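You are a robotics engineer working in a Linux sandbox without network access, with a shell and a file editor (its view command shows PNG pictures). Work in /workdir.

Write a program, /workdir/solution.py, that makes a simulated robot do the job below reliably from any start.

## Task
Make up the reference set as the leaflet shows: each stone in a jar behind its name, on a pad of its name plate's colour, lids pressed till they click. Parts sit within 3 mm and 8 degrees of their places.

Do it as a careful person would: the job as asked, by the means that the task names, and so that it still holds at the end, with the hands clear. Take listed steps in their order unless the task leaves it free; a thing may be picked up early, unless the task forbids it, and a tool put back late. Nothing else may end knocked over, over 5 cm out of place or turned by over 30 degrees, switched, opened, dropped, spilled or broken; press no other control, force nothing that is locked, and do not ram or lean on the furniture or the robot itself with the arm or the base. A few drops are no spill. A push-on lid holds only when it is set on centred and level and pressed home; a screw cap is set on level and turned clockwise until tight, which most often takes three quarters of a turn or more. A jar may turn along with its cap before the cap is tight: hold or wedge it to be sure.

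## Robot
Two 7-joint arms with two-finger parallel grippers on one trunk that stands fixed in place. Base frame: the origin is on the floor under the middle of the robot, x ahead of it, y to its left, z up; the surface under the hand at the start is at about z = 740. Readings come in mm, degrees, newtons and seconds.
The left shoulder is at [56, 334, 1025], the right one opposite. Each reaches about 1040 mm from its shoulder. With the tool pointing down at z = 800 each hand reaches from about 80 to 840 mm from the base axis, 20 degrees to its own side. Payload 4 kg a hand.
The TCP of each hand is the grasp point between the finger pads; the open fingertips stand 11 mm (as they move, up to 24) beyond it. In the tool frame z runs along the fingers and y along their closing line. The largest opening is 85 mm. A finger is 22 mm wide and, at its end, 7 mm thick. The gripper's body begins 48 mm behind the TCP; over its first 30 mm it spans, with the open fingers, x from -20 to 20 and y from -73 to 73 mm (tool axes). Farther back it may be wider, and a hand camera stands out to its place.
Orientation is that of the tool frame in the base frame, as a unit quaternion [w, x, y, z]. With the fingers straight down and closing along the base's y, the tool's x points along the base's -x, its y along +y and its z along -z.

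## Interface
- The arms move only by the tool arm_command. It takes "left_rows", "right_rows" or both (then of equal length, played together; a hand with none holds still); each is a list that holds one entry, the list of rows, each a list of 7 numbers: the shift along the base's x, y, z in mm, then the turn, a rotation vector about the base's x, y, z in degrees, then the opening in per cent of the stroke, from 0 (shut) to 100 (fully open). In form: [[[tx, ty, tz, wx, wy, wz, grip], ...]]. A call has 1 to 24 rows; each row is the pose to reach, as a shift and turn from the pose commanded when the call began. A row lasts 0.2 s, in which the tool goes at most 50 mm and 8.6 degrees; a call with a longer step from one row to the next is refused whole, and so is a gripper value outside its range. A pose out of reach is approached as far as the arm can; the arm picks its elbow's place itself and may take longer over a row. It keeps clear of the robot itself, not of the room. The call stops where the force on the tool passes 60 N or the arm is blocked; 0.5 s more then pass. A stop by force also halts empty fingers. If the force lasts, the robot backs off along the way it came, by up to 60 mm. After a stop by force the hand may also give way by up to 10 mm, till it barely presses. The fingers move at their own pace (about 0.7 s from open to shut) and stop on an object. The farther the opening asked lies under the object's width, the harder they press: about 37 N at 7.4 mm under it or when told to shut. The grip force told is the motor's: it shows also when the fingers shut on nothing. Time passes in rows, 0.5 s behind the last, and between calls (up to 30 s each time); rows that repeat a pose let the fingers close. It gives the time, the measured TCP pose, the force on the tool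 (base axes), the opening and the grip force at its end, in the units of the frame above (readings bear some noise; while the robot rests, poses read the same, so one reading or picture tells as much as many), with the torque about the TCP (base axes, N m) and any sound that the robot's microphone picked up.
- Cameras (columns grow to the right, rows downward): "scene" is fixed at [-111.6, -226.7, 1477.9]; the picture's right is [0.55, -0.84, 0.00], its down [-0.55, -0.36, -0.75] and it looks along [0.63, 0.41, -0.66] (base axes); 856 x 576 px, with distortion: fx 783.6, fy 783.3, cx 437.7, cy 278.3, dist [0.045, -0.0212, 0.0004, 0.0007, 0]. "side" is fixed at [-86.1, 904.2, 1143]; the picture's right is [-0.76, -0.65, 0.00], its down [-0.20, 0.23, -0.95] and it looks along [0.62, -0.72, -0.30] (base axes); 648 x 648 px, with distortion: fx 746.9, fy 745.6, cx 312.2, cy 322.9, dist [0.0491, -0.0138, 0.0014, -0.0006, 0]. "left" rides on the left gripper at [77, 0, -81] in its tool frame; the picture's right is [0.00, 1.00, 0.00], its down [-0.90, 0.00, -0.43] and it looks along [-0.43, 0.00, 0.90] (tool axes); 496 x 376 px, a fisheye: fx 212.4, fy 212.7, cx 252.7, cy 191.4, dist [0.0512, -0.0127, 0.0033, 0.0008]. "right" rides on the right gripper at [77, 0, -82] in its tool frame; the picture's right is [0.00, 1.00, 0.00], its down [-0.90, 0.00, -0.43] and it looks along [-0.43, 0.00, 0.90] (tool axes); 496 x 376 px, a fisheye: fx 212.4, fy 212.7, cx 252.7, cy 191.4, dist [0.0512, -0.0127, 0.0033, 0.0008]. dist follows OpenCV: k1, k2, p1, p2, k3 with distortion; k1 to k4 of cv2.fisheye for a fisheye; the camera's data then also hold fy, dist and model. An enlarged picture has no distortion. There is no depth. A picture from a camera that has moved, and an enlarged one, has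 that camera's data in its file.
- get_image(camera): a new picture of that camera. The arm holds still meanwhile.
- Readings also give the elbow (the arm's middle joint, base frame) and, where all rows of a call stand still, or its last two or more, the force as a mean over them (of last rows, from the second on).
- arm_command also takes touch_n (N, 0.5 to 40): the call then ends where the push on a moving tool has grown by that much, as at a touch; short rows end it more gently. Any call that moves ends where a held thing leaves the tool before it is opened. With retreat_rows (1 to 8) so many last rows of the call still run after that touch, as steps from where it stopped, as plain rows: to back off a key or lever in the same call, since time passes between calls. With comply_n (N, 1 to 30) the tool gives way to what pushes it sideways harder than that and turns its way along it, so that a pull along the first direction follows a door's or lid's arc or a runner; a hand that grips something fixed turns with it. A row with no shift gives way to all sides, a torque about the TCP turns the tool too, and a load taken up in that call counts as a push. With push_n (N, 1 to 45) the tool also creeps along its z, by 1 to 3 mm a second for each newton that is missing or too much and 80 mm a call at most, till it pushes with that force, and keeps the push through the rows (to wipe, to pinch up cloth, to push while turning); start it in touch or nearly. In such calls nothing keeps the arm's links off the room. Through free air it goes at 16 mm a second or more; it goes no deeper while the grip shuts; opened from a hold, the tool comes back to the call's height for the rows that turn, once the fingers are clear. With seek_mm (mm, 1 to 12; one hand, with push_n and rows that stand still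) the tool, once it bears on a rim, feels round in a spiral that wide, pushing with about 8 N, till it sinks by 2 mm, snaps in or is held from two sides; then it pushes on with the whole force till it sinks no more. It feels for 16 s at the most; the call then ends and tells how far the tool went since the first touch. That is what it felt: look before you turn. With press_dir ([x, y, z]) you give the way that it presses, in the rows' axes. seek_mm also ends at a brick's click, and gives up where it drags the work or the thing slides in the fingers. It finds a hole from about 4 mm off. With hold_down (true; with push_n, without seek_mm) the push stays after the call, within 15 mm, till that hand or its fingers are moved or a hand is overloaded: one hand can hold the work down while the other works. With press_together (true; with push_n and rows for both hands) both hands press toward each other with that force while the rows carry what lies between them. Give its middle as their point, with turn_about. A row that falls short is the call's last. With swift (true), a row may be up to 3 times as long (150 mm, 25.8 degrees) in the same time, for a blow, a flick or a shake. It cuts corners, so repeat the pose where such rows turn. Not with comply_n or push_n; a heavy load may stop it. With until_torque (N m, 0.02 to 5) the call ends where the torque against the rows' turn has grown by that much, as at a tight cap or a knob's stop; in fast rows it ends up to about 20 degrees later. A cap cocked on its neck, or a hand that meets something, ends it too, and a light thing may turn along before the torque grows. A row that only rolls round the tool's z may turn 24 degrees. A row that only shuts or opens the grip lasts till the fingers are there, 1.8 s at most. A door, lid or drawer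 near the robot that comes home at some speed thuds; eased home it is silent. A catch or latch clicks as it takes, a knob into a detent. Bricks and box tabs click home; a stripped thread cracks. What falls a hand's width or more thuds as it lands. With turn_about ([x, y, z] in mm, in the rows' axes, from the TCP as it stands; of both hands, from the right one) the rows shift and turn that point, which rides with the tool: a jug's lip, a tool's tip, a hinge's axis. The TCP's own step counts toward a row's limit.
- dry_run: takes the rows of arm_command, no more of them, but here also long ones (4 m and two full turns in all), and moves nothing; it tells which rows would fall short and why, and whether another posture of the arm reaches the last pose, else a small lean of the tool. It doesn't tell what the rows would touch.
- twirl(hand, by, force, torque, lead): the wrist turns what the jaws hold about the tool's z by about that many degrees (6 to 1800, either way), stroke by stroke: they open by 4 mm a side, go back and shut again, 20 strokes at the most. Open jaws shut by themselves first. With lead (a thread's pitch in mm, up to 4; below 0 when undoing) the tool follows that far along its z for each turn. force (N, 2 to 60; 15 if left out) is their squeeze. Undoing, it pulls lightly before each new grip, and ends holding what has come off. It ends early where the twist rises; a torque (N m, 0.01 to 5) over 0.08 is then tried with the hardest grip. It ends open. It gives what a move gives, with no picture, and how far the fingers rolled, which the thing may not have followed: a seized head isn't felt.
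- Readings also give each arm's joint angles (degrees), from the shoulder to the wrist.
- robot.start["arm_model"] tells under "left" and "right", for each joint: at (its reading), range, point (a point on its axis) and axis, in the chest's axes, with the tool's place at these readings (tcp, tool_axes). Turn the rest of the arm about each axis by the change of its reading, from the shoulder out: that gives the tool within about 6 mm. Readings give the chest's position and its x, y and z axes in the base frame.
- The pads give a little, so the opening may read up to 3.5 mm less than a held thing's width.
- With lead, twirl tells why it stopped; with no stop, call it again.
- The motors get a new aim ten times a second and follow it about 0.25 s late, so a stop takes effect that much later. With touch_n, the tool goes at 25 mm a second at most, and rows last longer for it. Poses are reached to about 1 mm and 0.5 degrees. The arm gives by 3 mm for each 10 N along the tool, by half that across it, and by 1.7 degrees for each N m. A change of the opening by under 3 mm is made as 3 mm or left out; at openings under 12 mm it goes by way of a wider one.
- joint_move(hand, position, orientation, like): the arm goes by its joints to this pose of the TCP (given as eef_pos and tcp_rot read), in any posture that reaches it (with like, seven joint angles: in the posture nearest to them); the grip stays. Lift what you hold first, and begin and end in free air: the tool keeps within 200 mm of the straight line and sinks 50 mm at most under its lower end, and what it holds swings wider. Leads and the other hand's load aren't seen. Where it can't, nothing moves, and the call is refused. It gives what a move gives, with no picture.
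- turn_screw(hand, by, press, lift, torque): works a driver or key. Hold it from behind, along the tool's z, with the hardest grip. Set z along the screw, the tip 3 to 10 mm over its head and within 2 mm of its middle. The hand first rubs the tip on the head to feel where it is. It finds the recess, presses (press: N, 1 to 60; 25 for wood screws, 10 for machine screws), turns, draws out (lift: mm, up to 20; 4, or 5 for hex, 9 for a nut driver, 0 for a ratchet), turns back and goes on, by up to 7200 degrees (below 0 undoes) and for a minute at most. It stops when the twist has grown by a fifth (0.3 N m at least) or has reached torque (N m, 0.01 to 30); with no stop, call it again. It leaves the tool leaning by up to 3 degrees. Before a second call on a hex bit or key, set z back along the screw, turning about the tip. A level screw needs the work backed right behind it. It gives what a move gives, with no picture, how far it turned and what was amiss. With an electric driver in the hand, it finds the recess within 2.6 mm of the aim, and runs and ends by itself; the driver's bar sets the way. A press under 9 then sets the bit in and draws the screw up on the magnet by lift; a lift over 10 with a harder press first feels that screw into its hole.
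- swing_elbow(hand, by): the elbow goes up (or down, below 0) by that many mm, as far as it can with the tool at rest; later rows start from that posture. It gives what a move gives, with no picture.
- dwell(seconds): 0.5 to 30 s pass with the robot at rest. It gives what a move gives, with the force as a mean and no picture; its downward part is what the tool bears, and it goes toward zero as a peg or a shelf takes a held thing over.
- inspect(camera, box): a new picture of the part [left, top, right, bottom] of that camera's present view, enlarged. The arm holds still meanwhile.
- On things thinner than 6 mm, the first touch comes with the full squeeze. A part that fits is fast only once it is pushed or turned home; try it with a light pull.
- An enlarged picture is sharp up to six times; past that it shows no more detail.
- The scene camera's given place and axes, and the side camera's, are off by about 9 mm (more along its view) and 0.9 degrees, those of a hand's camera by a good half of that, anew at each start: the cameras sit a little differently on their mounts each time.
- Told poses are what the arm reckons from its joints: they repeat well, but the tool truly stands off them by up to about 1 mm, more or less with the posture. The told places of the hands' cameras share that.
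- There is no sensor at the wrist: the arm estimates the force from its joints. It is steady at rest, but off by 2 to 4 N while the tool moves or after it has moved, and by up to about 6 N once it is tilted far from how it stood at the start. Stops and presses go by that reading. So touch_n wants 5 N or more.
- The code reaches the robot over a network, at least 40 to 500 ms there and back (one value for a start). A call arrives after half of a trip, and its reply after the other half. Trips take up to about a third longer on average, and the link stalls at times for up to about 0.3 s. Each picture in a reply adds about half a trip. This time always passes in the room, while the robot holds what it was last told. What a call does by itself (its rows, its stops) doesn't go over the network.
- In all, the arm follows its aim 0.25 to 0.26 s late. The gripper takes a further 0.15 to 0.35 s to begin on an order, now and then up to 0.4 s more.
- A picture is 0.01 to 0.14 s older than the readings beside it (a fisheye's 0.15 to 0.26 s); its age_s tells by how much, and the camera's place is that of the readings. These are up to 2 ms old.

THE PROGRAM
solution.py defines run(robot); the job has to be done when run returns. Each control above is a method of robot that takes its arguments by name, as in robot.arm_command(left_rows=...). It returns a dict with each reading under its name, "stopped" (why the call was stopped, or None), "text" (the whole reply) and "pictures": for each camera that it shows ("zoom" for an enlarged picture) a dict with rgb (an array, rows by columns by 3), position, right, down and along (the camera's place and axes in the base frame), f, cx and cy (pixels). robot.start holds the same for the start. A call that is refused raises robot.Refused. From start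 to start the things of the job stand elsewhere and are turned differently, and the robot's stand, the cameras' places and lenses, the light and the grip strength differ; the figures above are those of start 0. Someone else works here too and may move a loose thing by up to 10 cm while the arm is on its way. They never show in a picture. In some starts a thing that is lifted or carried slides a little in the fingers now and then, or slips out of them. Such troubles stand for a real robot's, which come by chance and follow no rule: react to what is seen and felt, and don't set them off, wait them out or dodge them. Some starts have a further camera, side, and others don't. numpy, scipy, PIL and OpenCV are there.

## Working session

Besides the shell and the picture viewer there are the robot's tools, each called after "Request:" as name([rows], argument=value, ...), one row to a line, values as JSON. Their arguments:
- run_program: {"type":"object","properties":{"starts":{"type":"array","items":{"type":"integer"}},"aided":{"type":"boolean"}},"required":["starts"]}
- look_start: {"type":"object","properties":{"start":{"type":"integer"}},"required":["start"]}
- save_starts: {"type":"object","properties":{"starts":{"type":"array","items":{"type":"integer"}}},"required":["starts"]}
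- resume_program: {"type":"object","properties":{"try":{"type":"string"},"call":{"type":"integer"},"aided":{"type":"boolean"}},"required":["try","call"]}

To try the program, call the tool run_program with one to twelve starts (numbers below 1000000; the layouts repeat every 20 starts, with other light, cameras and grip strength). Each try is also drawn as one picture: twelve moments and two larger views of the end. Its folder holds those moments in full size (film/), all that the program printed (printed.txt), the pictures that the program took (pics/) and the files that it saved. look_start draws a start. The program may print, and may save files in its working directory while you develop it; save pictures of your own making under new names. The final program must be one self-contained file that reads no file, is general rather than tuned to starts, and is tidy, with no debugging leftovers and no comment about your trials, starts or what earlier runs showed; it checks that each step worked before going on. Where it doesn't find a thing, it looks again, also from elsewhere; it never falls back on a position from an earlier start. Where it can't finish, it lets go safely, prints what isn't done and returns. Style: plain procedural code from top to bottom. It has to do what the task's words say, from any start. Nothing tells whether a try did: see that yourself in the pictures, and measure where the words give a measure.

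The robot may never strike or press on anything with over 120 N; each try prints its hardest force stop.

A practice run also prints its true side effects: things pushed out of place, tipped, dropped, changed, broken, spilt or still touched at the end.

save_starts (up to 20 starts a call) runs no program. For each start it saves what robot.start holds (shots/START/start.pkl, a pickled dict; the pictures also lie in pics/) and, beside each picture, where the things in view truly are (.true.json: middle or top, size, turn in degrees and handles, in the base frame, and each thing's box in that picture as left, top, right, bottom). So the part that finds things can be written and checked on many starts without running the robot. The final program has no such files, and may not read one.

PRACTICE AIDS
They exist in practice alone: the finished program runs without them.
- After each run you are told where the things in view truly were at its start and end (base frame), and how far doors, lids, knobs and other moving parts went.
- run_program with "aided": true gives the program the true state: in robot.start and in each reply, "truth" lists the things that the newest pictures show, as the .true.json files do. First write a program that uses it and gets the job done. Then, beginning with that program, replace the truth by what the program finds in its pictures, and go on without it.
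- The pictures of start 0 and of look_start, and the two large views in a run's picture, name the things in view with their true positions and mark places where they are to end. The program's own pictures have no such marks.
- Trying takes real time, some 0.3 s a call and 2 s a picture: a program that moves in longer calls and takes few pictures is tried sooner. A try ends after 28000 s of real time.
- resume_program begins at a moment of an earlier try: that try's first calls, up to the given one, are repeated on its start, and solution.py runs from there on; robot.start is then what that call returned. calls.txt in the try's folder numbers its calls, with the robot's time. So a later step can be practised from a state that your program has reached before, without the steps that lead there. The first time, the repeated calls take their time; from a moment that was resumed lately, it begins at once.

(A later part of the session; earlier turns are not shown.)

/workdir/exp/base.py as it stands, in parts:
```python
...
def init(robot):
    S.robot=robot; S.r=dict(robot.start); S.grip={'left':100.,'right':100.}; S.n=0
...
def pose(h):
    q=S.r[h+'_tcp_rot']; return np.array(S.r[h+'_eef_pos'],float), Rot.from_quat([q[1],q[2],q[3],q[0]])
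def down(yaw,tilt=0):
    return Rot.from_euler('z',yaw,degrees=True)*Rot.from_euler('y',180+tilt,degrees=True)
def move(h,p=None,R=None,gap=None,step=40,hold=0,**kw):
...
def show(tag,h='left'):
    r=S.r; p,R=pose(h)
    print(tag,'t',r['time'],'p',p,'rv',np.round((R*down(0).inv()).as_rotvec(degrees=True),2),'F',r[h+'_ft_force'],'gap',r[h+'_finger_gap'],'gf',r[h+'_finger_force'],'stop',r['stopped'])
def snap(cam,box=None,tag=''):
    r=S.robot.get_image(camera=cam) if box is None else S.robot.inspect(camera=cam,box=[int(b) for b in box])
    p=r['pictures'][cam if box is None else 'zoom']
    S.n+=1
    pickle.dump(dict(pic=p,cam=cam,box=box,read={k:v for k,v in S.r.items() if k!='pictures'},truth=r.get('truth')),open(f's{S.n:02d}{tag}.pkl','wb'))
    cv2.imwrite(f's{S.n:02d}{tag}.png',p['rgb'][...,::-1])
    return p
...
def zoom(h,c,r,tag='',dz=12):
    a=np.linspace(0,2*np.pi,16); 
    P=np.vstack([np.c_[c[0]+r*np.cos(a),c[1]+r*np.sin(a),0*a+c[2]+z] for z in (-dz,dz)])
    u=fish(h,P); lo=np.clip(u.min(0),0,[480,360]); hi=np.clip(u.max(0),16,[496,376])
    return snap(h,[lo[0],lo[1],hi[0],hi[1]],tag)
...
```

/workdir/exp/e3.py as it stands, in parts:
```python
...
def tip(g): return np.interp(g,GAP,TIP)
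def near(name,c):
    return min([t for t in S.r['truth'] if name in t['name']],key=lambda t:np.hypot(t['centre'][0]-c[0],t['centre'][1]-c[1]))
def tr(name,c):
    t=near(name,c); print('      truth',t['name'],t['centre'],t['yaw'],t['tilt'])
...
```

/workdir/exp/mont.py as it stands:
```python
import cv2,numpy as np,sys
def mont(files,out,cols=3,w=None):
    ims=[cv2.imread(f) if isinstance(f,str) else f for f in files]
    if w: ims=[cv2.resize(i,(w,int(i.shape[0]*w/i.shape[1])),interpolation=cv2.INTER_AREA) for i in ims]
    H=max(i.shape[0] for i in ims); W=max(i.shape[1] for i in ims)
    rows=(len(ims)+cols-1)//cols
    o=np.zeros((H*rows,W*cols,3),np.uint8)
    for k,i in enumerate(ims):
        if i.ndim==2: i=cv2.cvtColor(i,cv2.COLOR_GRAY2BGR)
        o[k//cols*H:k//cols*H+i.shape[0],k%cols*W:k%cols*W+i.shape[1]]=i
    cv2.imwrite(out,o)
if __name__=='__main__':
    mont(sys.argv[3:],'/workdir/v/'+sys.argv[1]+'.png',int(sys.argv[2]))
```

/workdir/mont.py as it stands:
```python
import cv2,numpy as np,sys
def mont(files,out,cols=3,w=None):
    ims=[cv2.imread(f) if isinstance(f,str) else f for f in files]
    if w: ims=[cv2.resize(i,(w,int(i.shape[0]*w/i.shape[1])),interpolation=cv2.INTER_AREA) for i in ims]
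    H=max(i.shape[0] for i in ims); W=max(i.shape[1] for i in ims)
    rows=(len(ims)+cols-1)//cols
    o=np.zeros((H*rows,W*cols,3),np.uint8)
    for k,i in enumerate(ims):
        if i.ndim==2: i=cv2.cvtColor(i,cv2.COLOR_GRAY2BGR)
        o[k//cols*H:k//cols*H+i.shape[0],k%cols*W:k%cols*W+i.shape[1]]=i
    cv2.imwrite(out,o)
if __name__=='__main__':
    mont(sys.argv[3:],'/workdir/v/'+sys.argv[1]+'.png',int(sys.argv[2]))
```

```bash
cd /workdir/runs/005_start0; sed -e 's/stop None//' -e 's/; the commanded pose now.*//' -e 's/rv \[[^]]*\]//' -e "s/(left hand): the force on the tool changed by as much as was asked//" printed.txt | grep -v "text: \[\]" | grep -v "text: \['stopped in" | grep -v "^at\|^over" | cut -c1-260; python3 /workdir/mont.py a 4 s0[1-4]*.png s09*.png s10*.png s15*.png s16*.png s2[1-4]*.png
```

```text
== gem [441.0, 443.0, 751.0] 0
grip t 10.7 p [440.7 443.  780.1]  F [-0.4, 0.2, 1.6] gap 39.6 gf 35.5 
lift t 12.0 p [441.1 443.1 830. ]  F [-0.5, 1.7, 0.2] gap 39.6 gf 36.1 
      truth gem jar [441.0, 443.0, 801.0] -95.0 0
      truth gem jar [483.0, 295.0, 801.0] -37.0 0
near t 16.4 p [482.9 295.  815.8]  F [-1.1, 0.8, 0.2] gap 39.6 gf 35.8 
      want [482.9 294.7] 796.65
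touch t 19.9 p [482.6 295.  796.2]  F [-0.4, 0.6, 1.9] gap 39.6 gf 36.0 stop stopped in row 11 
      truth gem jar [483.0, 295.0, 767.0] -37.0 0
      text: ["stopped in row 11 
seek t 37.5 p [480.1 295.5 795.7]  F [0.0, 1.4, 8.2] gap 39.6 gf 36.0 
      text: ['the left tool went since the first touch: [-2.5, 0.6, -0.2]']
      truth gem jar [480.0, 296.0, 767.0] -31.0 0
open t 39.5 p [480.1 295.5 795.7]  F [-0.7, 0.7, -0.2] gap 48.5 gf 0.3 
      truth gem jar [480.0, 296.0, 767.0] -31.0 0
== gem [514.0, 413.0, 751.0] 1
grip t 49.0 p [513.6 413.2 773.1]  F [-1.7, 1.0, 0.8] gap 45.2 gf 36.5 
lift t 50.4 p [513.8 412.7 830.6]  F [0.5, 1.8, -0.1] gap 45.2 gf 35.9 
      truth gem jar [514.0, 413.0, 808.0] -88.0 0
      truth gem jar [447.0, 240.0, 807.0] -30.0 0
near t 54.7 p [446.6 238.9 809.2]  F [-0.1, 0.7, 1.0] gap 45.2 gf 36.8 
      want [446.6 239.1] 789.0255319148936
touch t 57.8 p [447.  238.7 789.1]  F [-1.7, 1.2, 4.5] gap 45.2 gf 36.4 
      truth gem jar [447.0, 239.0, 767.0] -30.0 0
seek t 75.2 p [446.2 239.3 788.8]  F [-1.3, 0.3, 9.9] gap 45.2 gf 36.2 
      text: ['the left tool went since the first touch: [-1.0, 0.5, -0.3]']
      truth gem jar [446.0, 240.0, 767.0] -29.0 0
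open t 77.1 p [446.2 239.4 788.8]  F [-0.5, 0.1, -0.2] gap 52.9 gf 0.0 
      truth gem jar [446.0, 240.0, 767.0] -29.0 0
== gem [469.0, 545.0, 751.0] 2
grip t 88.3 p [469.  545.1 779.4]  F [-1.1, 1.7, 0.3] gap 40.0 gf 36.1 
lift t 89.8 p [468.4 544.7 830.4]  F [-0.6, 0.6, -0.9] gap 40.0 gf 35.9 
      truth gem jar [469.0, 545.0, 802.0] -93.0 0
      truth gem jar [413.0, 184.0, 801.0] -33.0 0
near t 94.6 p [413.7 181.8 816.6]  F [0.1, 1.0, 0.8] gap 40.0 gf 35.9 
      want [414.1 182.6] 796.65
touch t 97.5 p [414.2 182.1 803.1]  F [-0.7, 1.5, 0.0] gap 40.0 gf 35.8 stop stopped in row 9 
      truth gem jar [414.0, 183.0, 775.0] -34.0 0
      text: ["stopped in row 9 
seek t 100.4 p [413.1 182.1 795.1]  F [-1.6, 0.9, 1.5] gap 40.0 gf 36.6 stop stopped in row 2 (left hand): it sank and bears again, or is held from two sides; the commanded pose is now the measured one
      text: ['the left tool went since the first touch: [-0.3, -0.1, -7.1]', 'stopped in row 2 (left hand): it sank and bears again, or is held from two sides; the commanded pose is now the measured one']
      truth gem jar [413.0, 183.0, 767.0] -34.0 0
open t 101.9 p [413.2 182.2 795.2]  F [-1.5, 0.8, 1.1] gap 48.8 gf 0.0 
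      truth gem jar [413.0, 183.0, 767.0] -34.0 0
== gem [577.0, 540.0, 751.0] 3
grip t 111.2 p [576.3 540.4 772.6]  F [-1.0, 1.6, 0.9] gap 44.4 gf 32.0 
lift t 112.6 p [577.  540.3 830.1]  F [-2.0, 0.7, -0.6] gap 44.4 gf 32.2 
      truth gem jar [577.0, 540.0, 808.0] -103.0 0
      truth gem jar [379.0, 126.0, 808.0] -44.0 0
near t 118.0 p [378.6 126.4 808.1]  F [-1.2, 1.2, 0.5] gap 44.4 gf 32.8 
      want [380.1 126. ] 789.0255319148936
touch t 120.7 p [380.  126.1 796.6]  F [-0.6, 1.3, 1.9] gap 44.4 gf 32.1 stop stopped in row 8 
      truth gem jar [380.0, 127.0, 775.0] -44.0 0
      text: ["stopped in row 8 
seek t 124.1 p [378.4 125.7 788.6]  F [-1.5, 1.9, 4.2] gap 44.4 gf 32.1 stop stopped in row 2 (left hand): it sank and bears again, or is held from two sides; the commanded pose is now the measured one
      text: ['the left tool went since the first touch: [-0.9, -0.1, -7.2]', 'stopped in row 2 (left hand): it sank and bears again, or is held from two sides; the commanded pose is now the measured one']
      truth gem jar [378.0, 126.0, 767.0] -44.0 0
open t 125.6 p [378.4 125.7 788.6]  F [-1.1, 1.8, 1.5] gap 53.6 gf 0.1 
      truth gem jar [378.0, 126.0, 767.0] -44.0 0
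== pad [577.0, 220.0, 751.0] 0
grip t 135.4 p [577.4 219.7 776.4]  F [0.5, 0.7, 1.6] gap 25.7 gf 6.5 
lift t 136.7 p [576.5 221.1 828.7]  F [-0.2, 1.5, -0.6] gap 25.7 gf 6.7 
      truth jar pad [577.0, 221.0, 804.0] 6.0 0
      truth jar pad [481.0, 296.0, 805.0] 64.0 0
near t 140.9 p [479.6 295.4 816.8]  F [1.1, 2.3, 0.5] gap 25.7 gf 6.4 
      want [480.6 295.7] 796.9330578512397
touch t 143.9 p [480.1 295.8 802. ]  F [-1.5, 1.5, 0.8] gap 25.7 gf 6.2 stop stopped in row 10 
      truth jar pad [480.0, 296.0, 777.0] 64.0 0
      text: ["stopped in row 10 
seek t 146.6 p [482.3 295.1 802. ]  F [-0.8, 1.1, 1.2] gap 26.9 gf 8.5 stop stopped in row 2 (left hand): the held thing left the tool; the commanded pose is now the measured one
      text: ['the left tool went since the first touch: [2.1, -0.5, 0.1]', 'stopped in row 2 (left hand): the held thing left the tool; the commanded pose is now the measured one']
      truth jar pad [482.0, 295.0, 771.0] 68.0 0
open t 148.1 p [482.2 295.1 800.7]  F [-0.8, 1.3, -0.1] gap 40.0 gf 0.1 
      truth jar pad [481.0, 296.0, 771.0] 69.0 0
== pad [573.0, 298.0, 751.0] 1
grip t 156.7 p [572.9 297.2 779.2]  F [-0.6, 2.2, 2.4] gap 26.0 gf 5.6 
lift t 158.2 p [572.9 298.5 829.4]  F [-0.9, 1.5, 0.5] gap 26.0 gf 5.9 
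      truth jar pad [573.0, 299.0, 801.0] -122.0 0
      truth jar pad [447.0, 240.0, 802.0] -62.0 0
near t 162.5 p [447.3 238.7 819.7]  F [-0.6, 0.7, 1.2] gap 26.0 gf 6.0 
      want [448.1 239.1] 799.9330578512397
touch t 165.8 p [447.6 238.6 802.1]  F [-1.2, 0.9, -0.2] gap 24.5 gf 13.7 stop stopped in row 11 
      truth jar pad [448.0, 239.0, 774.0] -63.0 0
      text: ["stopped in row 11 
seek t 167.0 p [448.  238.8 802.1]  F [-1.9, 1.3, 0.0] gap 27.5 gf 12.2 stop stopped in row 2 (left hand): the held thing left the tool; the commanded pose is now the measured one
      truth jar pad [448.0, 239.0, 771.0] -65.0 0
open t 168.6 p [447.8 238.6 802.1]  F [-1.8, 1.3, 0.0] gap 40.5 gf 0.2 
      truth jar pad [448.0, 239.0, 771.0] -65.0 0
== pad [640.0, 138.0, 751.0] 2
grip t 177.2 p [640.2 137.9 775.8]  F [1.3, 1.1, 3.2] gap 25.7 gf 6.9 
lift t 178.7 p [639.5 138.6 829.3]  F [-1.2, 1.7, 0.3] gap 25.7 gf 6.2 
      truth jar pad [639.0, 139.0, 805.0] -22.0 0
      truth jar pad [412.0, 183.0, 805.0] 37.0 0
near t 183.2 p [412.  183.7 816.4]  F [-0.2, 0.7, 0.2] gap 25.7 gf 6.3 
      want [412.6 184.1] 796.9330578512397
touch t 186.3 p [412.3 183.8 801.9]  F [-0.5, 1.6, 1.4] gap 25.7 gf 6.5 stop stopped in row 10 
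      truth jar pad [412.0, 184.0, 777.0] 37.0 0
      text: ["stopped in row 10 
seek t 203.8 p [410.8 182.7 801.7]  F [2.2, 3.5, 7.7] gap 25.7 gf 6.5 
      text: ['the left tool went since the first touch: [-1.6, -1.2, -0.1]']
      truth jar pad [411.0, 183.0, 778.0] 47.0 1
open t 205.7 p [410.7 183.2 801.8]  F [-0.8, 2.1, 0.4] gap 40.5 gf 0.0 
      truth jar pad [412.0, 183.0, 771.0] 48.0 0
== jade [525.0, -59.0, 746.0] 0
grip t 214.8 p [526.4 -60.1 774.1]  F [-1.3, 1.5, 6.3] gap 8.8 gf 0.1 
lift t 216.1 p [523.2 -58.1 824.1]  F [-0.9, 1.8, 1.3] gap 8.8 gf 0.0 
      truth jade stone [526.0, -60.0, 746.0] -53.0 0
      truth jade stone [526.0, -60.0, 746.0] -53.0 0
near t 222.2 p [480.6 297.1 829.5]  F [-0.2, 1.0, 0.8] gap 8.8 gf 0.0 
      want [480.6 295.7] 808.2829268292683
touch t 225.4 p [480.7 297.6 807.9]  F [-0.1, 1.9, 1.3] gap 8.8 gf 0.2 
      truth jade stone [526.0, -60.0, 746.0] -53.0 0
seek t 243.0 p [483.2 297.9 801.4]  F [-1.6, 2.6, 7.5] gap 8.8 gf 0.0 
      text: ['the left tool went since the first touch: [1.7, 0.4, -3.1]']
      truth jade stone [526.0, -60.0, 746.0] -53.0 0
open t 245.4 p [483.2 298.1 803.2]  F [-0.3, 2.5, 3.2] gap 24.5 gf 0.1 
      truth jade stone [526.0, -60.0, 746.0] -53.0 0
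== amber [584.0, 145.0, 746.0] 1
grip t 254.6 p [584.7 145.2 769.6]  F [-1.8, 1.6, 3.6] gap 18.4 gf 26.0 
lift t 255.9 p [582.8 144.9 829.3]  F [-0.9, 1.1, 0.1] gap 17.7 gf 23.7 
      truth amber stone [583.0, 145.0, 806.0] 90.0 8
      truth amber stone [447.0, 240.0, 807.0] 59.0 8
near t 259.9 p [447.1 237.9 828. ]  F [0.5, 0.4, 1.0] gap 17.7 gf 23.5 
      want [446.6 239.1] 808.2341463414634
touch t 263.4 p [447.3 238.3 810.1]  F [-0.5, 2.1, 6.1] gap 7.7 gf 1.3 stop stopped in row 11 
      truth amber stone [447.0, 238.0, 781.0] 60.0 0
      text: ["stopped in row 11 
seek t 280.6 p [451.  236.  808.6]  F [-1.6, 3.8, 8.0] gap 10.9 gf 0.2 
      text: ['the left tool went since the first touch: [3.8, -2.2, -1.1]']
      truth amber stone [449.0, 237.0, 780.0] 68.0 1
open t 282.9 p [450.7 236.1 809.6]  F [0.3, 2.5, 0.1] gap 26.9 gf 0.0 
      truth amber stone [449.0, 237.0, 784.0] 68.0 0
== lapis [430.0, 38.0, 745.0] 2
grip t 291.7 p [430.5  38.4 771.9]  F [-0.9, 3.1, 7.1] gap 14.5 gf 18.7 
lift t 293.0 p [430.2  38.7 812.1]  F [-0.2, 1.3, -0.2] gap 12.4 gf 0.0 stop stopped in row 2 (left hand): the held thing left the tool; the commanded pose is now the measured one
      truth lapis stone [431.0, 38.0, 745.0] -45.0 0
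      truth lapis stone [431.0, 38.0, 745.0] -45.0 0
near t 297.7 p [412.9 182.1 828.4]  F [-0.4, 1.1, 1.7] gap 12.4 gf 0.0 
      want [412.6 182.6] 808.209756097561
touch t 300.8 p [412.4 182.  806.4]  F [-0.6, 1.3, 0.7] gap 12.4 gf 0.2 
      truth lapis stone [431.0, 38.0, 745.0] -45.0 0
seek t 318.8 p [412.7 179.9 802.1]  F [3.0, 3.4, 8.1] gap 12.4 gf 0.3 
      text: ['the left tool went since the first touch: [-0.5, -2.2, -0.6]']
      truth lapis stone [431.0, 38.0, 745.0] -45.0 0
open t 321.2 p [411.9 180.3 803.1]  F [-0.3, 0.9, 3.3] gap 28.4 gf 0.2 
      truth lapis stone [431.0, 38.0, 745.0] -45.0 0
== lid [400.0, -41.0, 752.0] 0
grip t 330.8 p [400.5 -41.4 772.2]  F [0.1, 1.3, 1.1] gap 45.6 gf 35.8 
lift t 332.3 p [399.7 -41.  830.5]  F [0.1, 1.1, -0.3] gap 45.6 gf 35.8 
      truth jar lid [400.0, -41.0, 810.0] -127.0 0
      truth jar lid [481.0, 296.0, 810.0] -65.0 0
near t 337.0 p [480.7 295.6 824.8]  F [-0.8, 2.1, 0.5] gap 45.2 gf 35.3 
      want [480.6 295.7] 804.8574257425743
touch t 340.5 p [480.6 295.4 804.4]  F [-0.9, 1.4, 1.4] gap 45.2 gf 35.3 stop stopped in row 11 
      truth jar lid [481.0, 296.0, 785.0] -65.0 0
      text: ["stopped in row 11 
seek t 358.1 p [478.7 296.9 804. ]  F [2.7, -2.5, 9.6] gap 45.2 gf 35.4 
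      text: ['the left tool went since the first touch: [-2.4, 1.6, 0.1]']
      truth jar lid [479.0, 297.0, 785.0] -64.0 1
open t 360.6 p [478.9 296.8 804.4]  F [-1.0, 1.6, 1.4] gap 54.4 gf 0.1 
      truth jar lid [479.0, 297.0, 785.0] -64.0 0
== lid [588.0, -79.0, 752.0] 1
grip t 372.0 p [587.9 -79.9 771.9]  F [-0.4, 2.0, 0.8] gap 45.6 gf 36.0 
lift t 373.5 p [587.5 -79.3 830.5]  F [0.8, 0.7, 0.0] gap 45.6 gf 35.7 
      truth jar lid [588.0, -79.0, 810.0] -83.0 0
      truth jar lid [447.0, 241.0, 810.0] -25.0 0
near t 378.2 p [448.5 239.7 824.4]  F [-0.5, 1.2, 1.2] gap 45.6 gf 36.1 
      want [448.1 240.1] 804.8574257425743
touch t 381.5 p [447.7 240.2 805.7]  F [0.0, 0.3, 3.9] gap 45.6 gf 35.6 stop stopped in row 11 
      truth jar lid [448.0, 241.0, 786.0] -24.0 2
      text: ["stopped in row 11 
seek t 390.9 p [445.  238.6 799.9]  F [0.1, 2.2, 1.8] gap 45.2 gf 35.2 stop stopped in row 2 (left hand): it sank and bears again, or is held from two sides; the commanded pose is now the measured one
      text: ['the left tool went since the first touch: [-3.0, -1.3, -5.0]', 'heard: snap', 'stopped in row 2 (left hand): it sank and bears again, or is held from two sides; the commanded pose is now the measured one']
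      truth jar lid [446.0, 239.0, 784.0] -21.0 1
open t 392.6 p [444.9 238.8 799.9]  F [0.2, 2.3, 1.3] gap 54.4 gf 0.0 
      truth jar lid [446.0, 240.0, 784.0] -21.0 0
```

View /workdir/v/a.png

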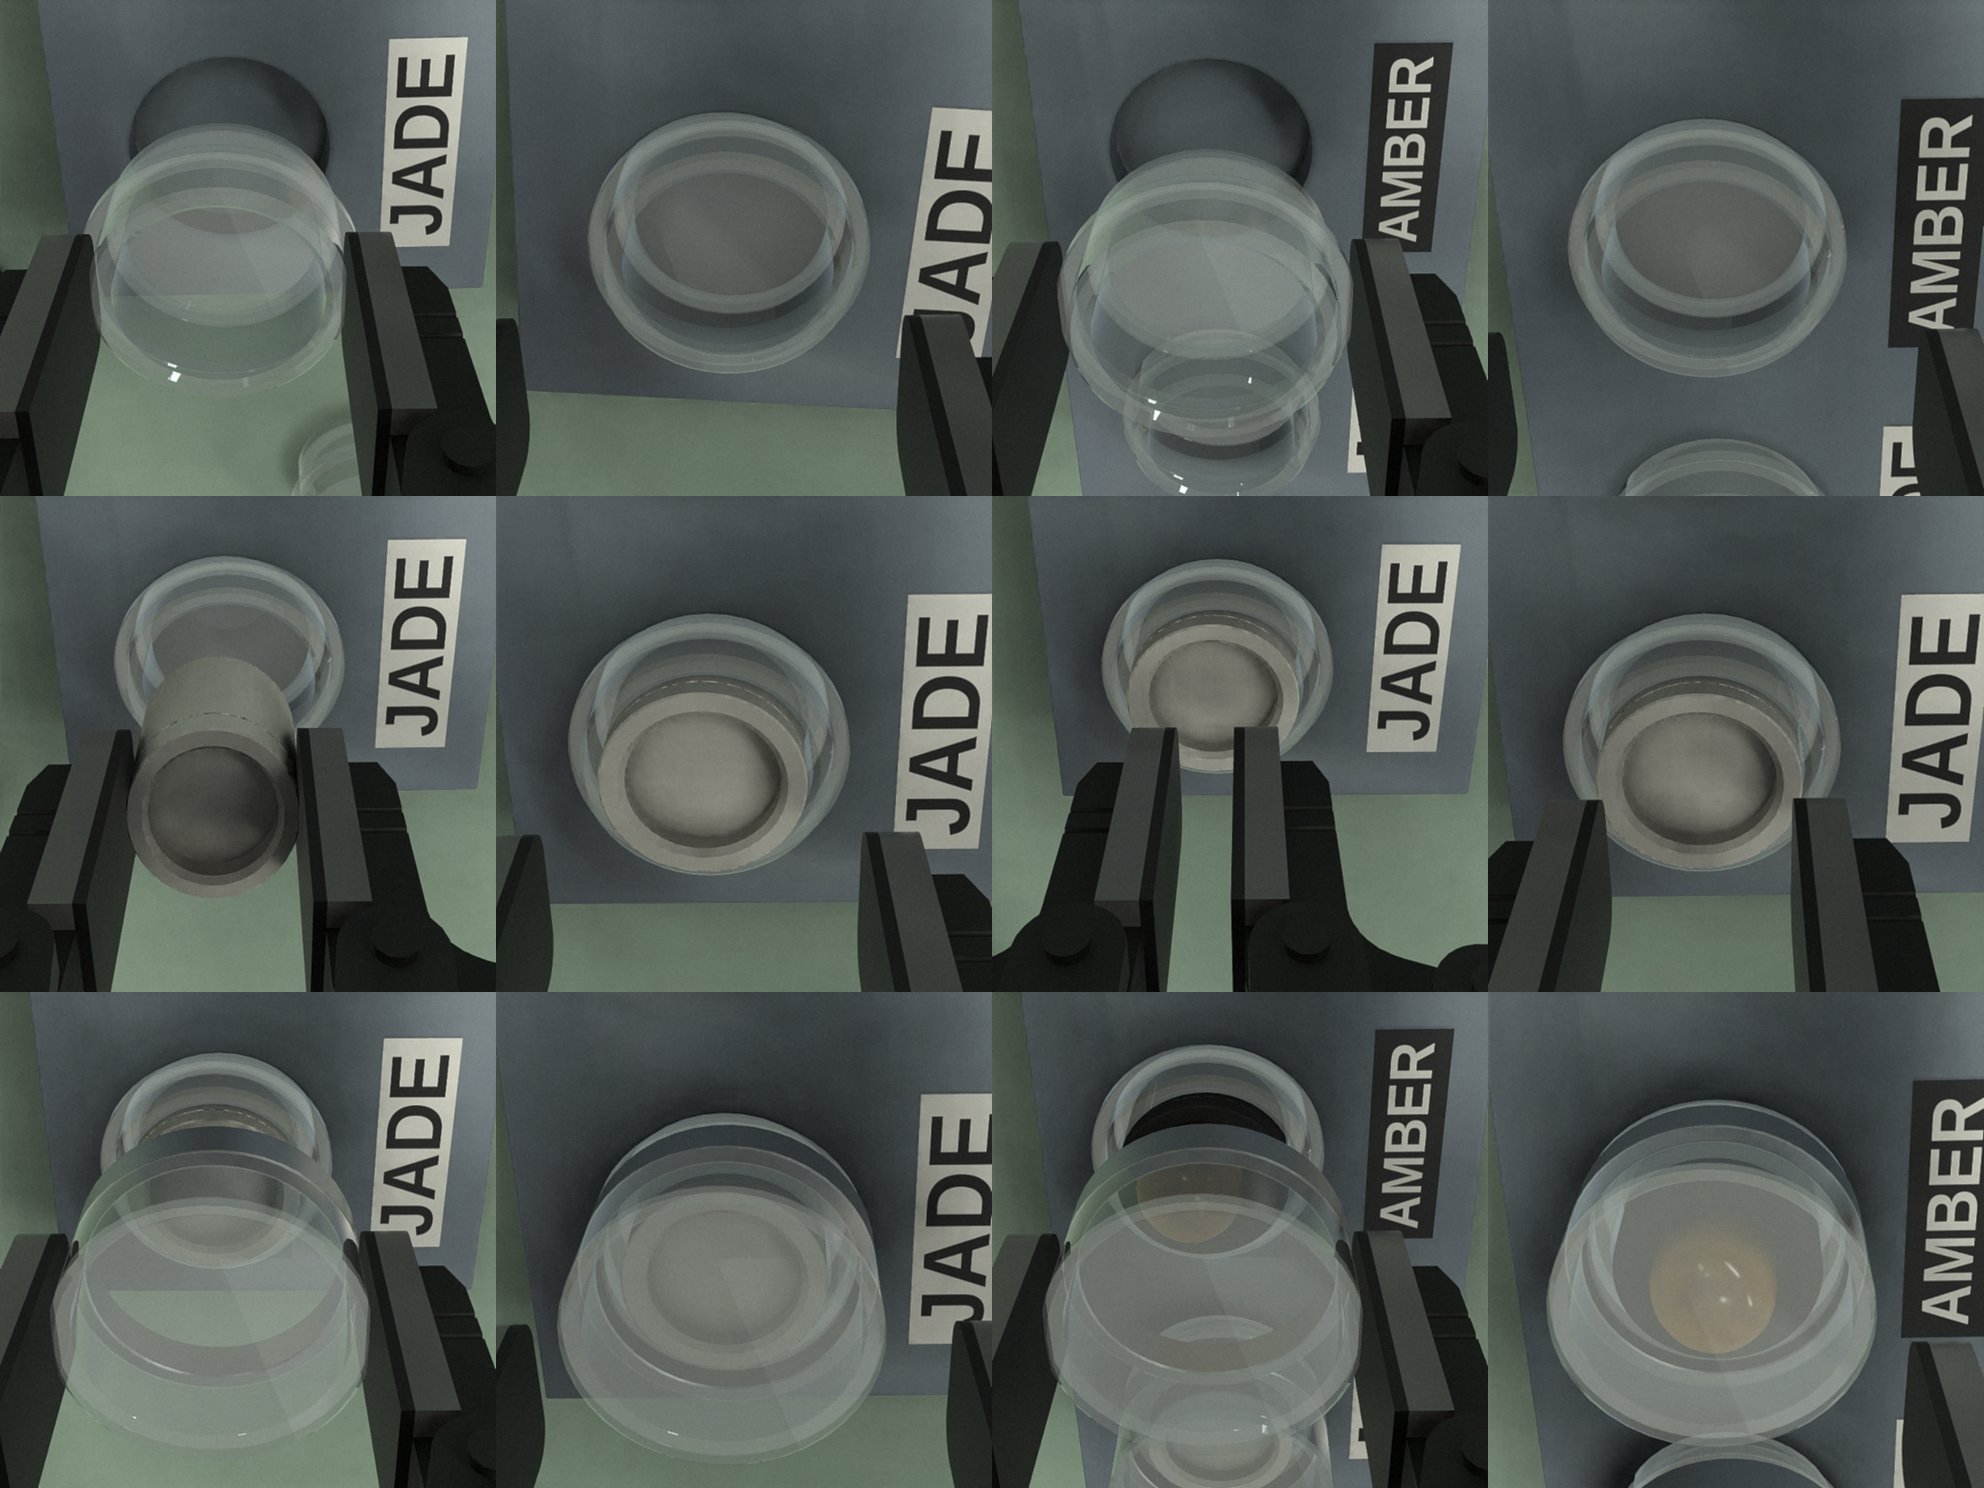

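```bash
cd /workdir; grep -A1 "^== \(jade\|amber\|lapis\)" runs/005_start0/printed.txt | cut -c1-120; sed -n '1,/^def job/p' exp/e3.py | head -n -1 > exp/e4.py; cat >> exp/e4.py <<'E'
def run(robot):
    init(robot)
    move('right',[480,-450,1000]); 
    for x,y in [(400,490),(560,490),(560,260),(400,260)]:
        move('left',[x+77,y,1000],down(0),gap=85); zoom('left',[x+20,y,750],150,'_sl')
    snap('left',None,'_fish')
    move('left',[400,520,1000])
    for x,y in [(400,-200),(560,-200),(560,30),(400,30)]:
        move('right',[x+77,y,1000],down(0),gap=85); zoom('right',[x+20,y,750],150,'_sr')
    h='right'
    for name,w,tz,sq in (('jade',17,1.0,3),('amber',19,2,3),('lapis',20,1.0,3),('agate',16,2.5,3)):
        t=near(name,(0,0)); c=t['centre']; yaw=(t['yaw']+20)%180-20
        if np.hypot(c[0]-56,c[1]+334)>700: continue
        if name=='lapis': yaw=0
        move(h,[c[0],c[1],830],down(yaw),gap=w+12); zoom(h,c,25,'_'+name)
        z=740+tz+tip(w)
        move(h,[c[0],c[1],z+10],down(yaw)); move(h,[c[0],c[1],z],down(yaw),step=5); show(name+' at',h); tr(name,c)
        move(h,gap=w-sq); show('grip',h); tr(name,c)
        move(h,[c[0],c[1],820]); show('lift',h); tr(name,c); zoom(h,[*pose(h)[0]-[0,0,20]],22,'_held')
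        move(h,[c[0]-60,c[1],820],down(45));move(h,[c[0],c[1],820],down(yaw)); show('back',h); tr(name,c)
        move(h,[c[0],c[1],z+1],down(yaw)); move(h,gap=w+10); move(h,[c[0],c[1],830]); tr(name,c)
    print('.'*2000)
E
cat exp/base.py exp/e4.py > solution.py
```

```text
== jade [525.0, -59.0, 746.0] 0
at t 213.2 p [525.  -58.7 768.2] rv [ -0.42   0.14 121.59] F [0.3, 0.6, 1.1] gap 31.3 gf 0.1 stop None
--
== amber [584.0, 145.0, 746.0] 1
at t 252.4 p [584.4 145.1 768. ] rv [-0.13  0.   90.  ] F [-1.2, 1.4, 0.9] gap 32.5 gf 0.1 stop None
--
== lapis [430.0, 38.0, 745.0] 2
at t 290.2 p [430.2  38.9 768.9] rv [-0.   -0.34  0.11] F [0.4, 0.8, 0.7] gap 33.7 gf 0.1 stop None
```

Request:
run_program(starts=[1,3,9,18], aided=true)

```text
start 1: the program ran to its end; ended at 72 s after 67 calls; force stops 0; side effects: none; picture: runs/006_start1/film.png
truly, at the start (base frame, mm): jar holder middle [494.0, 128.0, 752.0], turned 159.0 degrees; gem jar middle [456.0, 316.0, 751.0], turned -118.0 degrees; jar pad middle [599.0, 284.0, 751.0], turned -92.0 degrees; jade stone middle [633.0, -81.0, 746.0], turned -156.0 degrees; gem jar middle [549.0, 378.0, 751.0], turned -112.0 degrees; jar pad middle [681.0, 273.0, 751.0], turned 16.0 degrees; amber stone middle [424.0, -10.0, 746.0], turned -76.0 degrees; gem jar middle [624.0, 385.0, 751.0], turned -117.0 degrees; jar pad middle [698.0, 84.0, 751.0], turned -105.0 degrees; lapis stone middle [623.0, -38.0, 745.0], turned 151.0 degrees; gem jar middle [573.0, 501.0, 751.0], turned -97.0 degrees; jar pad middle [700.0, 139.0, 751.0], turned 15.0 degrees; agate stone middle [485.0, -40.0, 746.0], turned 38.0 degrees; jar lid middle [477.0, -155.0, 752.0], turned -113.0 degrees; jar lid middle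 [605.0, -163.0, 752.0], turned -75.0 degrees; jar lid middle [717.0, -100.0, 752.0], turned -110.0 degrees
truly, at the end (base frame, mm): jar holder middle [494.0, 128.0, 752.0], turned 159.0 degrees; gem jar middle [456.0, 316.0, 751.0], turned -118.0 degrees; jar pad middle [599.0, 284.0, 751.0], turned -92.0 degrees; jade stone middle [633.0, -81.0, 746.0], turned -157.0 degrees; gem jar middle [549.0, 378.0, 751.0], turned -112.0 degrees; jar pad middle [681.0, 273.0, 751.0], turned 16.0 degrees; amber stone middle [424.0, -10.0, 746.0], turned -76.0 degrees; gem jar middle [624.0, 385.0, 751.0], turned -117.0 degrees; jar pad middle [698.0, 84.0, 751.0], turned -105.0 degrees; lapis stone middle [622.0, -38.0, 745.0], turned 151.0 degrees; gem jar middle [573.0, 501.0, 751.0], turned -97.0 degrees; jar pad middle [700.0, 139.0, 751.0], turned 15.0 degrees; agate stone middle [485.0, -40.0, 746.0], turned 39.0 degrees; jar lid middle [477.0, -155.0, 752.0], turned -113.0 degrees; jar lid middle [605.0, -163.0, 752.0], turned -75.0 degrees; jar lid middle [717.0, -100.0, 752.0], turned -110.0 degrees
39.3 767.3] rv [ 0.35 -0.35 38.03] F [1.0, -1.3, 3.2] gap 16.0 gf 17.9 stop None
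      truth agate stone [485.0, -39.0, 746.0] 38.0 0
lift t 66.2 p [484.8 -40.5 820.4] rv [ 0.35 -0.12 38.07] F [0.8, -1.0, 0.4] gap 16.0 gf 18.3 stop None
      truth agate stone [485.0, -40.0, 799.0] 38.0 0
back t 68.3 p [485.3 -39.9 819.2] rv [ 0.35  0.12 38.17] F [0.6, -2.3, 3.0] gap 16.0 gf 18.1 stop None
      truth agate stone [485.0, -40.0, 798.0] 39.0 0
      truth agate stone [485.0, -40.0, 746.0] 39.0 0
..............................................................................................................................................................................................................................................................................................................................................................................................................................................................................................................................................................................................................................................................................................................................................................................................................................................................................................................................................................................................................................................................................................................................................................................................................................................................................................................................................................................................................................................................................................................................................................................................................................................................................................................................................................................................................................................................................................................................................................................................................................................................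..................

start 3: the program ran to its end; ended at 77 s after 61 calls; force stops 0; side effects: none; picture: runs/006_start3/film.png
truly, at the start (base frame, mm): jar holder middle [630.0, 209.0, 752.0], turned -90.0 degrees; gem jar middle [497.0, 328.0, 751.0], turned -64.0 degrees; jar pad middle [712.0, 291.0, 751.0], turned 101.0 degrees; jade stone middle [691.0, 24.0, 746.0], turned -119.0 degrees; gem jar middle [523.0, 496.0, 751.0], turned -111.0 degrees; jar pad middle [709.0, 405.0, 751.0], turned -77.0 degrees; amber stone middle [524.0, 179.0, 746.0], turned -75.0 degrees; gem jar middle [642.0, 434.0, 751.0], turned 152.0 degrees; jar pad middle [725.0, 149.0, 751.0], turned -91.0 degrees; lapis stone middle [648.0, -3.0, 745.0], turned -38.0 degrees; gem jar middle [727.0, 536.0, 751.0], turned -86.0 degrees; jar pad middle [720.0, 215.0, 751.0], turned -56.0 degrees; agate stone middle [528.0, 6.0, 746.0], turned -6.0 degrees; jar lid middle [472.0, 10.0, 752.0], turned -88.0 degrees; jar lid middle [606.0, -75.0, 752.0], turned 96.0 degrees; jar lid middle [715.0, -58.0, 752.0], turned -65.0 degrees
truly, at the end (base frame, mm): jar holder middle [630.0, 209.0, 752.0], turned -90.0 degrees; gem jar middle [497.0, 328.0, 751.0], turned -64.0 degrees; jar pad middle [712.0, 291.0, 751.0], turned 101.0 degrees; jade stone middle [691.0, 24.0, 746.0], turned -119.0 degrees; gem jar middle [523.0, 496.0, 751.0], turned -111.0 degrees; jar pad middle [709.0, 405.0, 751.0], turned -77.0 degrees; amber stone middle [524.0, 179.0, 746.0], turned -75.0 degrees; gem jar middle [642.0, 434.0, 751.0], turned 152.0 degrees; jar pad middle [725.0, 149.0, 751.0], turned -91.0 degrees; lapis stone middle [648.0, -3.0, 745.0], turned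 -40.0 degrees; gem jar middle [727.0, 536.0, 751.0], turned -86.0 degrees; jar pad middle [720.0, 215.0, 751.0], turned -56.0 degrees; agate stone middle [530.0, 6.0, 746.0], turned -6.0 degrees; jar lid middle [472.0, 10.0, 752.0], turned -88.0 degrees; jar lid middle [606.0, -75.0, 752.0], turned 96.0 degrees; jar lid middle [715.0, -58.0, 752.0], turned -65.0 degrees
7.4   7.  766.4] rv [-0.34 -0.11 -5.96] F [-0.3, -0.6, 2.1] gap 16.0 gf 18.5 stop None
      truth agate stone [529.0, 7.0, 746.0] -6.0 0
lift t 68.6 p [528.1   5.7 820.4] rv [-0.11 -0.11 -5.96] F [-1.8, -0.7, 1.1] gap 16.0 gf 18.1 stop None
      truth agate stone [530.0, 6.0, 800.0] -6.0 0
back t 73.1 p [527.6   5.7 820. ] rv [ 0.11 -0.34 -5.84] F [-1.1, -0.2, 1.1] gap 16.0 gf 18.1 stop None
      truth agate stone [529.0, 6.0, 800.0] -6.0 1
      truth agate stone [530.0, 6.0, 746.0] -6.0 0
.......................................................................................................................................................................................................................................................................................................................................................................................................................................................................................................................................................................................................................................................................................................................................................................................................................................................................................................................................................................................................................................................................................................................................................................................................................................................................................................................................................................................................................................................................................................................................................................................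.........................................................................................................................................................................................................................................................................................................................................................................................................................................................................................

start 9: the program ran to its end; ended at 85 s after 67 calls; force stops 0; side effects: none; picture: runs/006_start9/film.png
truly, at the start (base frame, mm): jar holder middle [490.0, 65.0, 752.0], turned -103.0 degrees; gem jar middle [464.0, 269.0, 751.0], turned -96.0 degrees; jar pad middle [632.0, 112.0, 751.0], turned -77.0 degrees; jade stone middle [555.0, -190.0, 746.0], turned 160.0 degrees; gem jar middle [395.0, 356.0, 751.0], turned -116.0 degrees; jar pad middle [633.0, 210.0, 751.0], turned -84.0 degrees; amber stone middle [459.0, -115.0, 746.0], turned -109.0 degrees; gem jar middle [583.0, 272.0, 751.0], turned -104.0 degrees; jar pad middle [618.0, 2.0, 751.0], turned -93.0 degrees; lapis stone middle [542.0, -112.0, 745.0], turned -22.0 degrees; gem jar middle [506.0, 352.0, 751.0], turned -62.0 degrees; jar pad middle [603.0, 55.0, 751.0], turned -79.0 degrees; agate stone middle [401.0, -135.0, 746.0], turned -20.0 degrees; jar lid middle [424.0, -207.0, 752.0], turned -77.0 degrees; jar lid middle [495.0, -287.0, 752.0], turned -156.0 degrees; jar lid middle [723.0, -142.0, 752.0], turned -97.0 degrees
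truly, at the end (base frame, mm): jar holder middle [490.0, 65.0, 752.0], turned -103.0 degrees; gem jar middle [464.0, 269.0, 751.0], turned -96.0 degrees; jar pad middle [632.0, 112.0, 751.0], turned -77.0 degrees; jade stone middle [554.0, -190.0, 746.0], turned 160.0 degrees; gem jar middle [395.0, 356.0, 751.0], turned -116.0 degrees; jar pad middle [633.0, 210.0, 751.0], turned -84.0 degrees; amber stone middle [459.0, -116.0, 746.0], turned -109.0 degrees; gem jar middle [583.0, 272.0, 751.0], turned -104.0 degrees; jar pad middle [618.0, 2.0, 751.0], turned -93.0 degrees; lapis stone middle [542.0, -112.0, 745.0], turned -21.0 degrees; gem jar middle [506.0, 352.0, 751.0], turned -62.0 degrees; jar pad middle [603.0, 55.0, 751.0], turned -79.0 degrees; agate stone middle [401.0, -136.0, 746.0], turned -21.0 degrees; jar lid middle [424.0, -207.0, 752.0], turned -77.0 degrees; jar lid middle [495.0, -287.0, 752.0], turned -156.0 degrees; jar lid middle [723.0, -142.0, 752.0], turned -97.0 degrees
 0.   -19.81] F [1.4, -1.3, 3.4] gap 16.0 gf 20.5 stop None
      truth agate stone [401.0, -135.0, 746.0] -20.0 0
lift t 76.8 p [ 401.1 -135.4  819.7] rv [  0.12   0.   -19.81] F [0.4, -0.6, -1.0] gap 16.0 gf 20.1 stop None
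      truth agate stone [401.0, -135.0, 798.0] -20.0 0
back t 81.2 p [ 401.  -134.9  820.7] rv [  0.     0.35 -20.04] F [0.3, -0.6, 0.6] gap 16.0 gf 20.7 stop None
      truth agate stone [401.0, -135.0, 799.0] -21.0 0
      truth agate stone [401.0, -136.0, 746.0] -21.0 0
................................................................................................................................................................................................................................................................................................................................................................................................................................................................................................................................................................................................................................................................................................................................................................................................................................................................................................................................................................................................................................................................................................................................................................................................................................................................................................................................................................................................................................................................................................................................................................................................................................................................................................................................................................................................................................................................................................................................................................................................................................................................................

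start 18: the program ran to its end; ended at 92 s after 67 calls; force stops 0; side effects: none; picture: runs/006_start18/film.png
truly, at the start (base frame, mm): jar holder middle [450.0, 80.0, 752.0], turned 84.0 degrees; gem jar middle [591.0, 212.0, 751.0], turned -95.0 degrees; jar pad middle [585.0, 127.0, 751.0], turned -86.0 degrees; jade stone middle [475.0, -116.0, 746.0], turned -139.0 degrees; gem jar middle [537.0, 295.0, 751.0], turned -113.0 degrees; jar pad middle [665.0, 155.0, 751.0], turned 91.0 degrees; amber stone middle [516.0, -98.0, 746.0], turned -93.0 degrees; gem jar middle [660.0, 277.0, 751.0], turned -81.0 degrees; jar pad middle [583.0, -89.0, 751.0], turned -97.0 degrees; lapis stone middle [687.0, -98.0, 745.0], turned -45.0 degrees; gem jar middle [713.0, 380.0, 751.0], turned -127.0 degrees; jar pad middle [688.0, 67.0, 751.0], turned -146.0 degrees; agate stone middle [528.0, -205.0, 746.0], turned -63.0 degrees; jar lid middle [544.0, -287.0, 752.0], turned -91.0 degrees; jar lid middle [616.0, -271.0, 752.0], turned -76.0 degrees; jar lid middle [748.0, -181.0, 752.0], turned -75.0 degrees
truly, at the end (base frame, mm): jar holder middle [450.0, 80.0, 752.0], turned 84.0 degrees; gem jar middle [591.0, 212.0, 751.0], turned -95.0 degrees; jar pad middle [585.0, 127.0, 751.0], turned -86.0 degrees; jade stone middle [475.0, -116.0, 746.0], turned -138.0 degrees; gem jar middle [537.0, 295.0, 751.0], turned -113.0 degrees; jar pad middle [665.0, 155.0, 751.0], turned 91.0 degrees; amber stone middle [516.0, -98.0, 746.0], turned -93.0 degrees; gem jar middle [660.0, 277.0, 751.0], turned -81.0 degrees; jar pad middle [583.0, -89.0, 751.0], turned -97.0 degrees; lapis stone middle [688.0, -99.0, 745.0], turned -45.0 degrees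; gem jar middle [713.0, 380.0, 751.0], turned -127.0 degrees; jar pad middle [688.0, 67.0, 751.0], turned -146.0 degrees; agate stone middle [528.0, -205.0, 746.0], turned -63.0 degrees; jar lid middle [544.0, -287.0, 752.0], turned -91.0 degrees; jar lid middle [616.0, -271.0, 752.0], turned -76.0 degrees; jar lid middle [748.0, -181.0, 752.0], turned -75.0 degrees
 ] rv [ 0.12 -0.36 58.57] F [0.4, 1.9, 0.1] gap 13.6 gf 0.0 stop None
      truth agate stone [528.0, -205.0, 746.0] -63.0 0
lift t 84.5 p [ 528.  -204.5  819.9] rv [-0.   -0.6  58.57] F [-0.1, 0.0, 0.8] gap 13.6 gf 0.0 stop None
      truth agate stone [528.0, -205.0, 746.0] -63.0 0
back t 88.7 p [ 494.3 -204.8  819.8] rv [-0.   -0.12 76.19] F [0.4, 0.7, 1.2] gap 13.6 gf 0.1 stop None
      truth agate stone [528.0, -205.0, 746.0] -63.0 0
      truth agate stone [528.0, -205.0, 746.0] -63.0 0
...........................................................................................................................................................................................................................................................................................................................................................................................................................................................................................................................................................................................................................................................................................................................................................................................................................................................................................................................................................................................................................................................................................................................................................................................................................................................................................................................................................................................................................................................................................................................................................................................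.....................................................................................................................................................................................................................................................................................................................................................................................................................................................................................
```

```bash
cd /workdir/runs; ls; for d in 00[6-9]*; do echo $d; sed -e 's/stop None//' -e 's/; the commanded pose now.*//' -e 's/rv \[[^]]*\]//' -e 's/ t [0-9.]* p//' -e 's/truth.*stone//' $d/printed.txt | grep -v '\.\.\.\.' | cut -c1-140 | paste - - | grep -v '^back' ; done | head -50
```

```text
002_start0
003_start0
004_start0
005_start0
006_start1
006_start18
006_start3
006_start9
006_start1
jade at [632.1 -81.1 765. ]  F [1.9, -0.6, 3.1] gap 29.2 gf 0.0 	       [633.0, -81.0, 746.0] -156.0 0
grip [633.3 -80.9 764.6]  F [1.0, 0.1, 2.5] gap 16.8 gf 17.8 	       [633.0, -81.0, 746.0] -156.0 0
lift [632.5 -81.3 820.6]  F [-0.1, -1.4, -0.1] gap 16.8 gf 17.0 	       [632.0, -81.0, 802.0] -156.0 0
       [633.0, -81.0, 746.0] -157.0 0	amber at [452.3 -24.3 815. ]  F [0.3, -0.3, 2.7] gap 30.9 gf 0.0 
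       [424.0, -10.0, 746.0] -76.0 0	grip [452.3 -24.1 815.1]  F [0.3, -0.3, 2.6] gap 15.5 gf 0.0 
       [424.0, -10.0, 746.0] -76.0 0	lift [423.6 -10.3 819.5]  F [0.7, 1.4, 2.8] gap 15.5 gf 0.0 
       [424.0, -10.0, 746.0] -76.0 0	back [417.4 -10.  819.3]  F [0.7, -0.7, 3.1] gap 15.5 gf 0.1 
       [424.0, -10.0, 746.0] -76.0 0	       [424.0, -10.0, 746.0] -76.0 0
lapis at [623.3 -38.1 765. ]  F [0.4, -1.7, 3.3] gap 31.5 gf 0.1 	       [623.0, -38.0, 745.0] 151.0 0
grip [623.3 -38.1 765.1]  F [0.5, -1.5, 3.3] gap 19.9 gf 16.4 	       [623.0, -38.0, 745.0] 151.0 0
lift [623.1 -38.5 820.5]  F [1.1, -0.6, 1.0] gap 19.9 gf 16.9 	       [622.0, -39.0, 801.0] 151.0 0
       [622.0, -38.0, 745.0] 151.0 0	agate at [485.1 -39.3 767.1]  F [1.1, -1.3, 3.1] gap 29.6 gf 0.0 
       [485.0, -40.0, 746.0] 38.0 0	grip [485.1 -39.3 767.3]  F [1.0, -1.3, 3.2] gap 16.0 gf 17.9 
       [485.0, -39.0, 746.0] 38.0 0	lift [484.8 -40.5 820.4]  F [0.8, -1.0, 0.4] gap 16.0 gf 18.3 
       [485.0, -40.0, 799.0] 38.0 0	back [485.3 -39.9 819.2]  F [0.6, -2.3, 3.0] gap 16.0 gf 18.1 
       [485.0, -40.0, 798.0] 39.0 0	       [485.0, -40.0, 746.0] 39.0 0
006_start18
jade at [ 475.6 -115.7  765.2]  F [0.4, 1.3, 1.6] gap 29.2 gf 0.0 	       [475.0, -116.0, 746.0] -139.0 0
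grip [ 475.7 -116.6  765.4]  F [-0.2, 1.1, 0.7] gap 16.8 gf 20.3 	       [476.0, -117.0, 746.0] -139.0 0
lift [ 474.7 -116.6  820.2]  F [-0.9, 0.0, -0.5] gap 16.8 gf 20.3 	       [475.0, -117.0, 801.0] -139.0 0
       [475.0, -116.0, 746.0] -138.0 0	amber at [ 506.6 -100.5  823.3]  F [1.0, 1.4, 0.9] gap 30.8 gf 0.1 
       [516.0, -98.0, 746.0] -93.0 0	grip [ 506.7 -100.6  823.5]  F [0.9, 1.5, 0.9] gap 15.6 gf 0.1 
       [516.0, -98.0, 746.0] -93.0 0	lift [ 509.3 -100.   823.2]  F [1.5, 1.6, 0.2] gap 15.6 gf 0.1 
       [516.0, -98.0, 746.0] -93.0 0	back [503.5 -98.1 820. ]  F [1.2, 0.7, -0.3] gap 15.6 gf 0.0 
       [516.0, -98.0, 746.0] -93.0 0	       [516.0, -98.0, 746.0] -93.0 0
lapis at [686.2 -98.1 763.9]  F [-1.2, 0.7, 1.5] gap 31.6 gf 0.1 	       [687.0, -98.0, 745.0] -45.0 0
grip [686.2 -98.5 764.7]  F [0.5, 0.8, 0.7] gap 19.2 gf 19.9 	       [686.0, -98.0, 746.0] -45.0 0
lift [686.8 -97.2 820.3]  F [-0.4, 2.4, -0.1] gap 19.2 gf 19.8 	       [687.0, -97.0, 801.0] -45.0 0
       [688.0, -99.0, 745.0] -45.0 0	agate at [ 605.7 -154.5  828.9]  F [0.3, 1.8, 0.0] gap 27.5 gf 0.1 
       [528.0, -205.0, 746.0] -63.0 0	grip [ 605.7 -154.4  829. ]  F [0.4, 1.9, 0.1] gap 13.6 gf 0.0 
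       [528.0, -205.0, 746.0] -63.0 0	lift [ 528.  -204.5  819.9]  F [-0.1, 0.0, 0.8] gap 13.6 gf 0.0 
       [528.0, -205.0, 746.0] -63.0 0	back [ 494.3 -204.8  819.8]  F [0.4, 0.7, 1.2] gap 13.6 gf 0.1 
       [528.0, -205.0, 746.0] -63.0 0	       [528.0, -205.0, 746.0] -63.0 0
006_start3
amber at [510.5 129.  869.4]  F [-1.5, -2.4, 1.7] gap 30.8 gf 0.1 	       [524.0, 179.0, 746.0] -75.0 0
grip [510.5 129.  869.4]  F [-1.5, -2.3, 1.7] gap 16.0 gf 0.1 	       [524.0, 179.0, 746.0] -75.0 0
lift [510.9 131.6 866.3]  F [-0.6, -0.9, 1.1] gap 16.0 gf 0.0 	       [524.0, 179.0, 746.0] -75.0 0
       [524.0, 179.0, 746.0] -75.0 0	lapis at [647.7  -3.1 765.5]  F [-0.4, -1.6, 1.8] gap 31.9 gf 0.1 
       [648.0, -3.0, 745.0] -38.0 0	grip [648.2  -3.7 765.6]  F [-1.7, 0.0, 2.5] gap 19.6 gf 17.9 
       [648.0, -3.0, 746.0] -38.0 0	lift [647.4  -2.8 819.8]  F [-0.4, -0.2, 0.8] gap 19.6 gf 17.9 
       [647.0, -2.0, 800.0] -38.0 0	back [647.8  -2.4 818.3]  F [-1.2, -0.9, 1.7] gap 19.6 gf 17.8 
       [648.0, -2.0, 798.0] -39.0 1	       [648.0, -3.0, 745.0] -40.0 0
agate at [527.4   6.8 766.3]  F [-2.2, -1.6, 2.5] gap 27.7 gf 0.0 	       [528.0, 6.0, 746.0] -6.0 0
grip [527.4   7.  766.4]  F [-0.3, -0.6, 2.1] gap 16.0 gf 18.5 	       [529.0, 7.0, 746.0] -6.0 0
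lift [528.1   5.7 820.4]  F [-1.8, -0.7, 1.1] gap 16.0 gf 18.1 	       [530.0, 6.0, 800.0] -6.0 0
       [530.0, 6.0, 746.0] -6.0 0	
006_start9
jade at [ 555.1 -189.6  765.2]  F [-1.0, -0.3, 1.2] gap 28.8 gf 0.0 	       [555.0, -190.0, 746.0] 160.0 0
grip [ 555.2 -189.6  765.5]  F [-0.9, -0.3, 1.2] gap 16.8 gf 16.6 	       [555.0, -190.0, 746.0] 160.0 0
```

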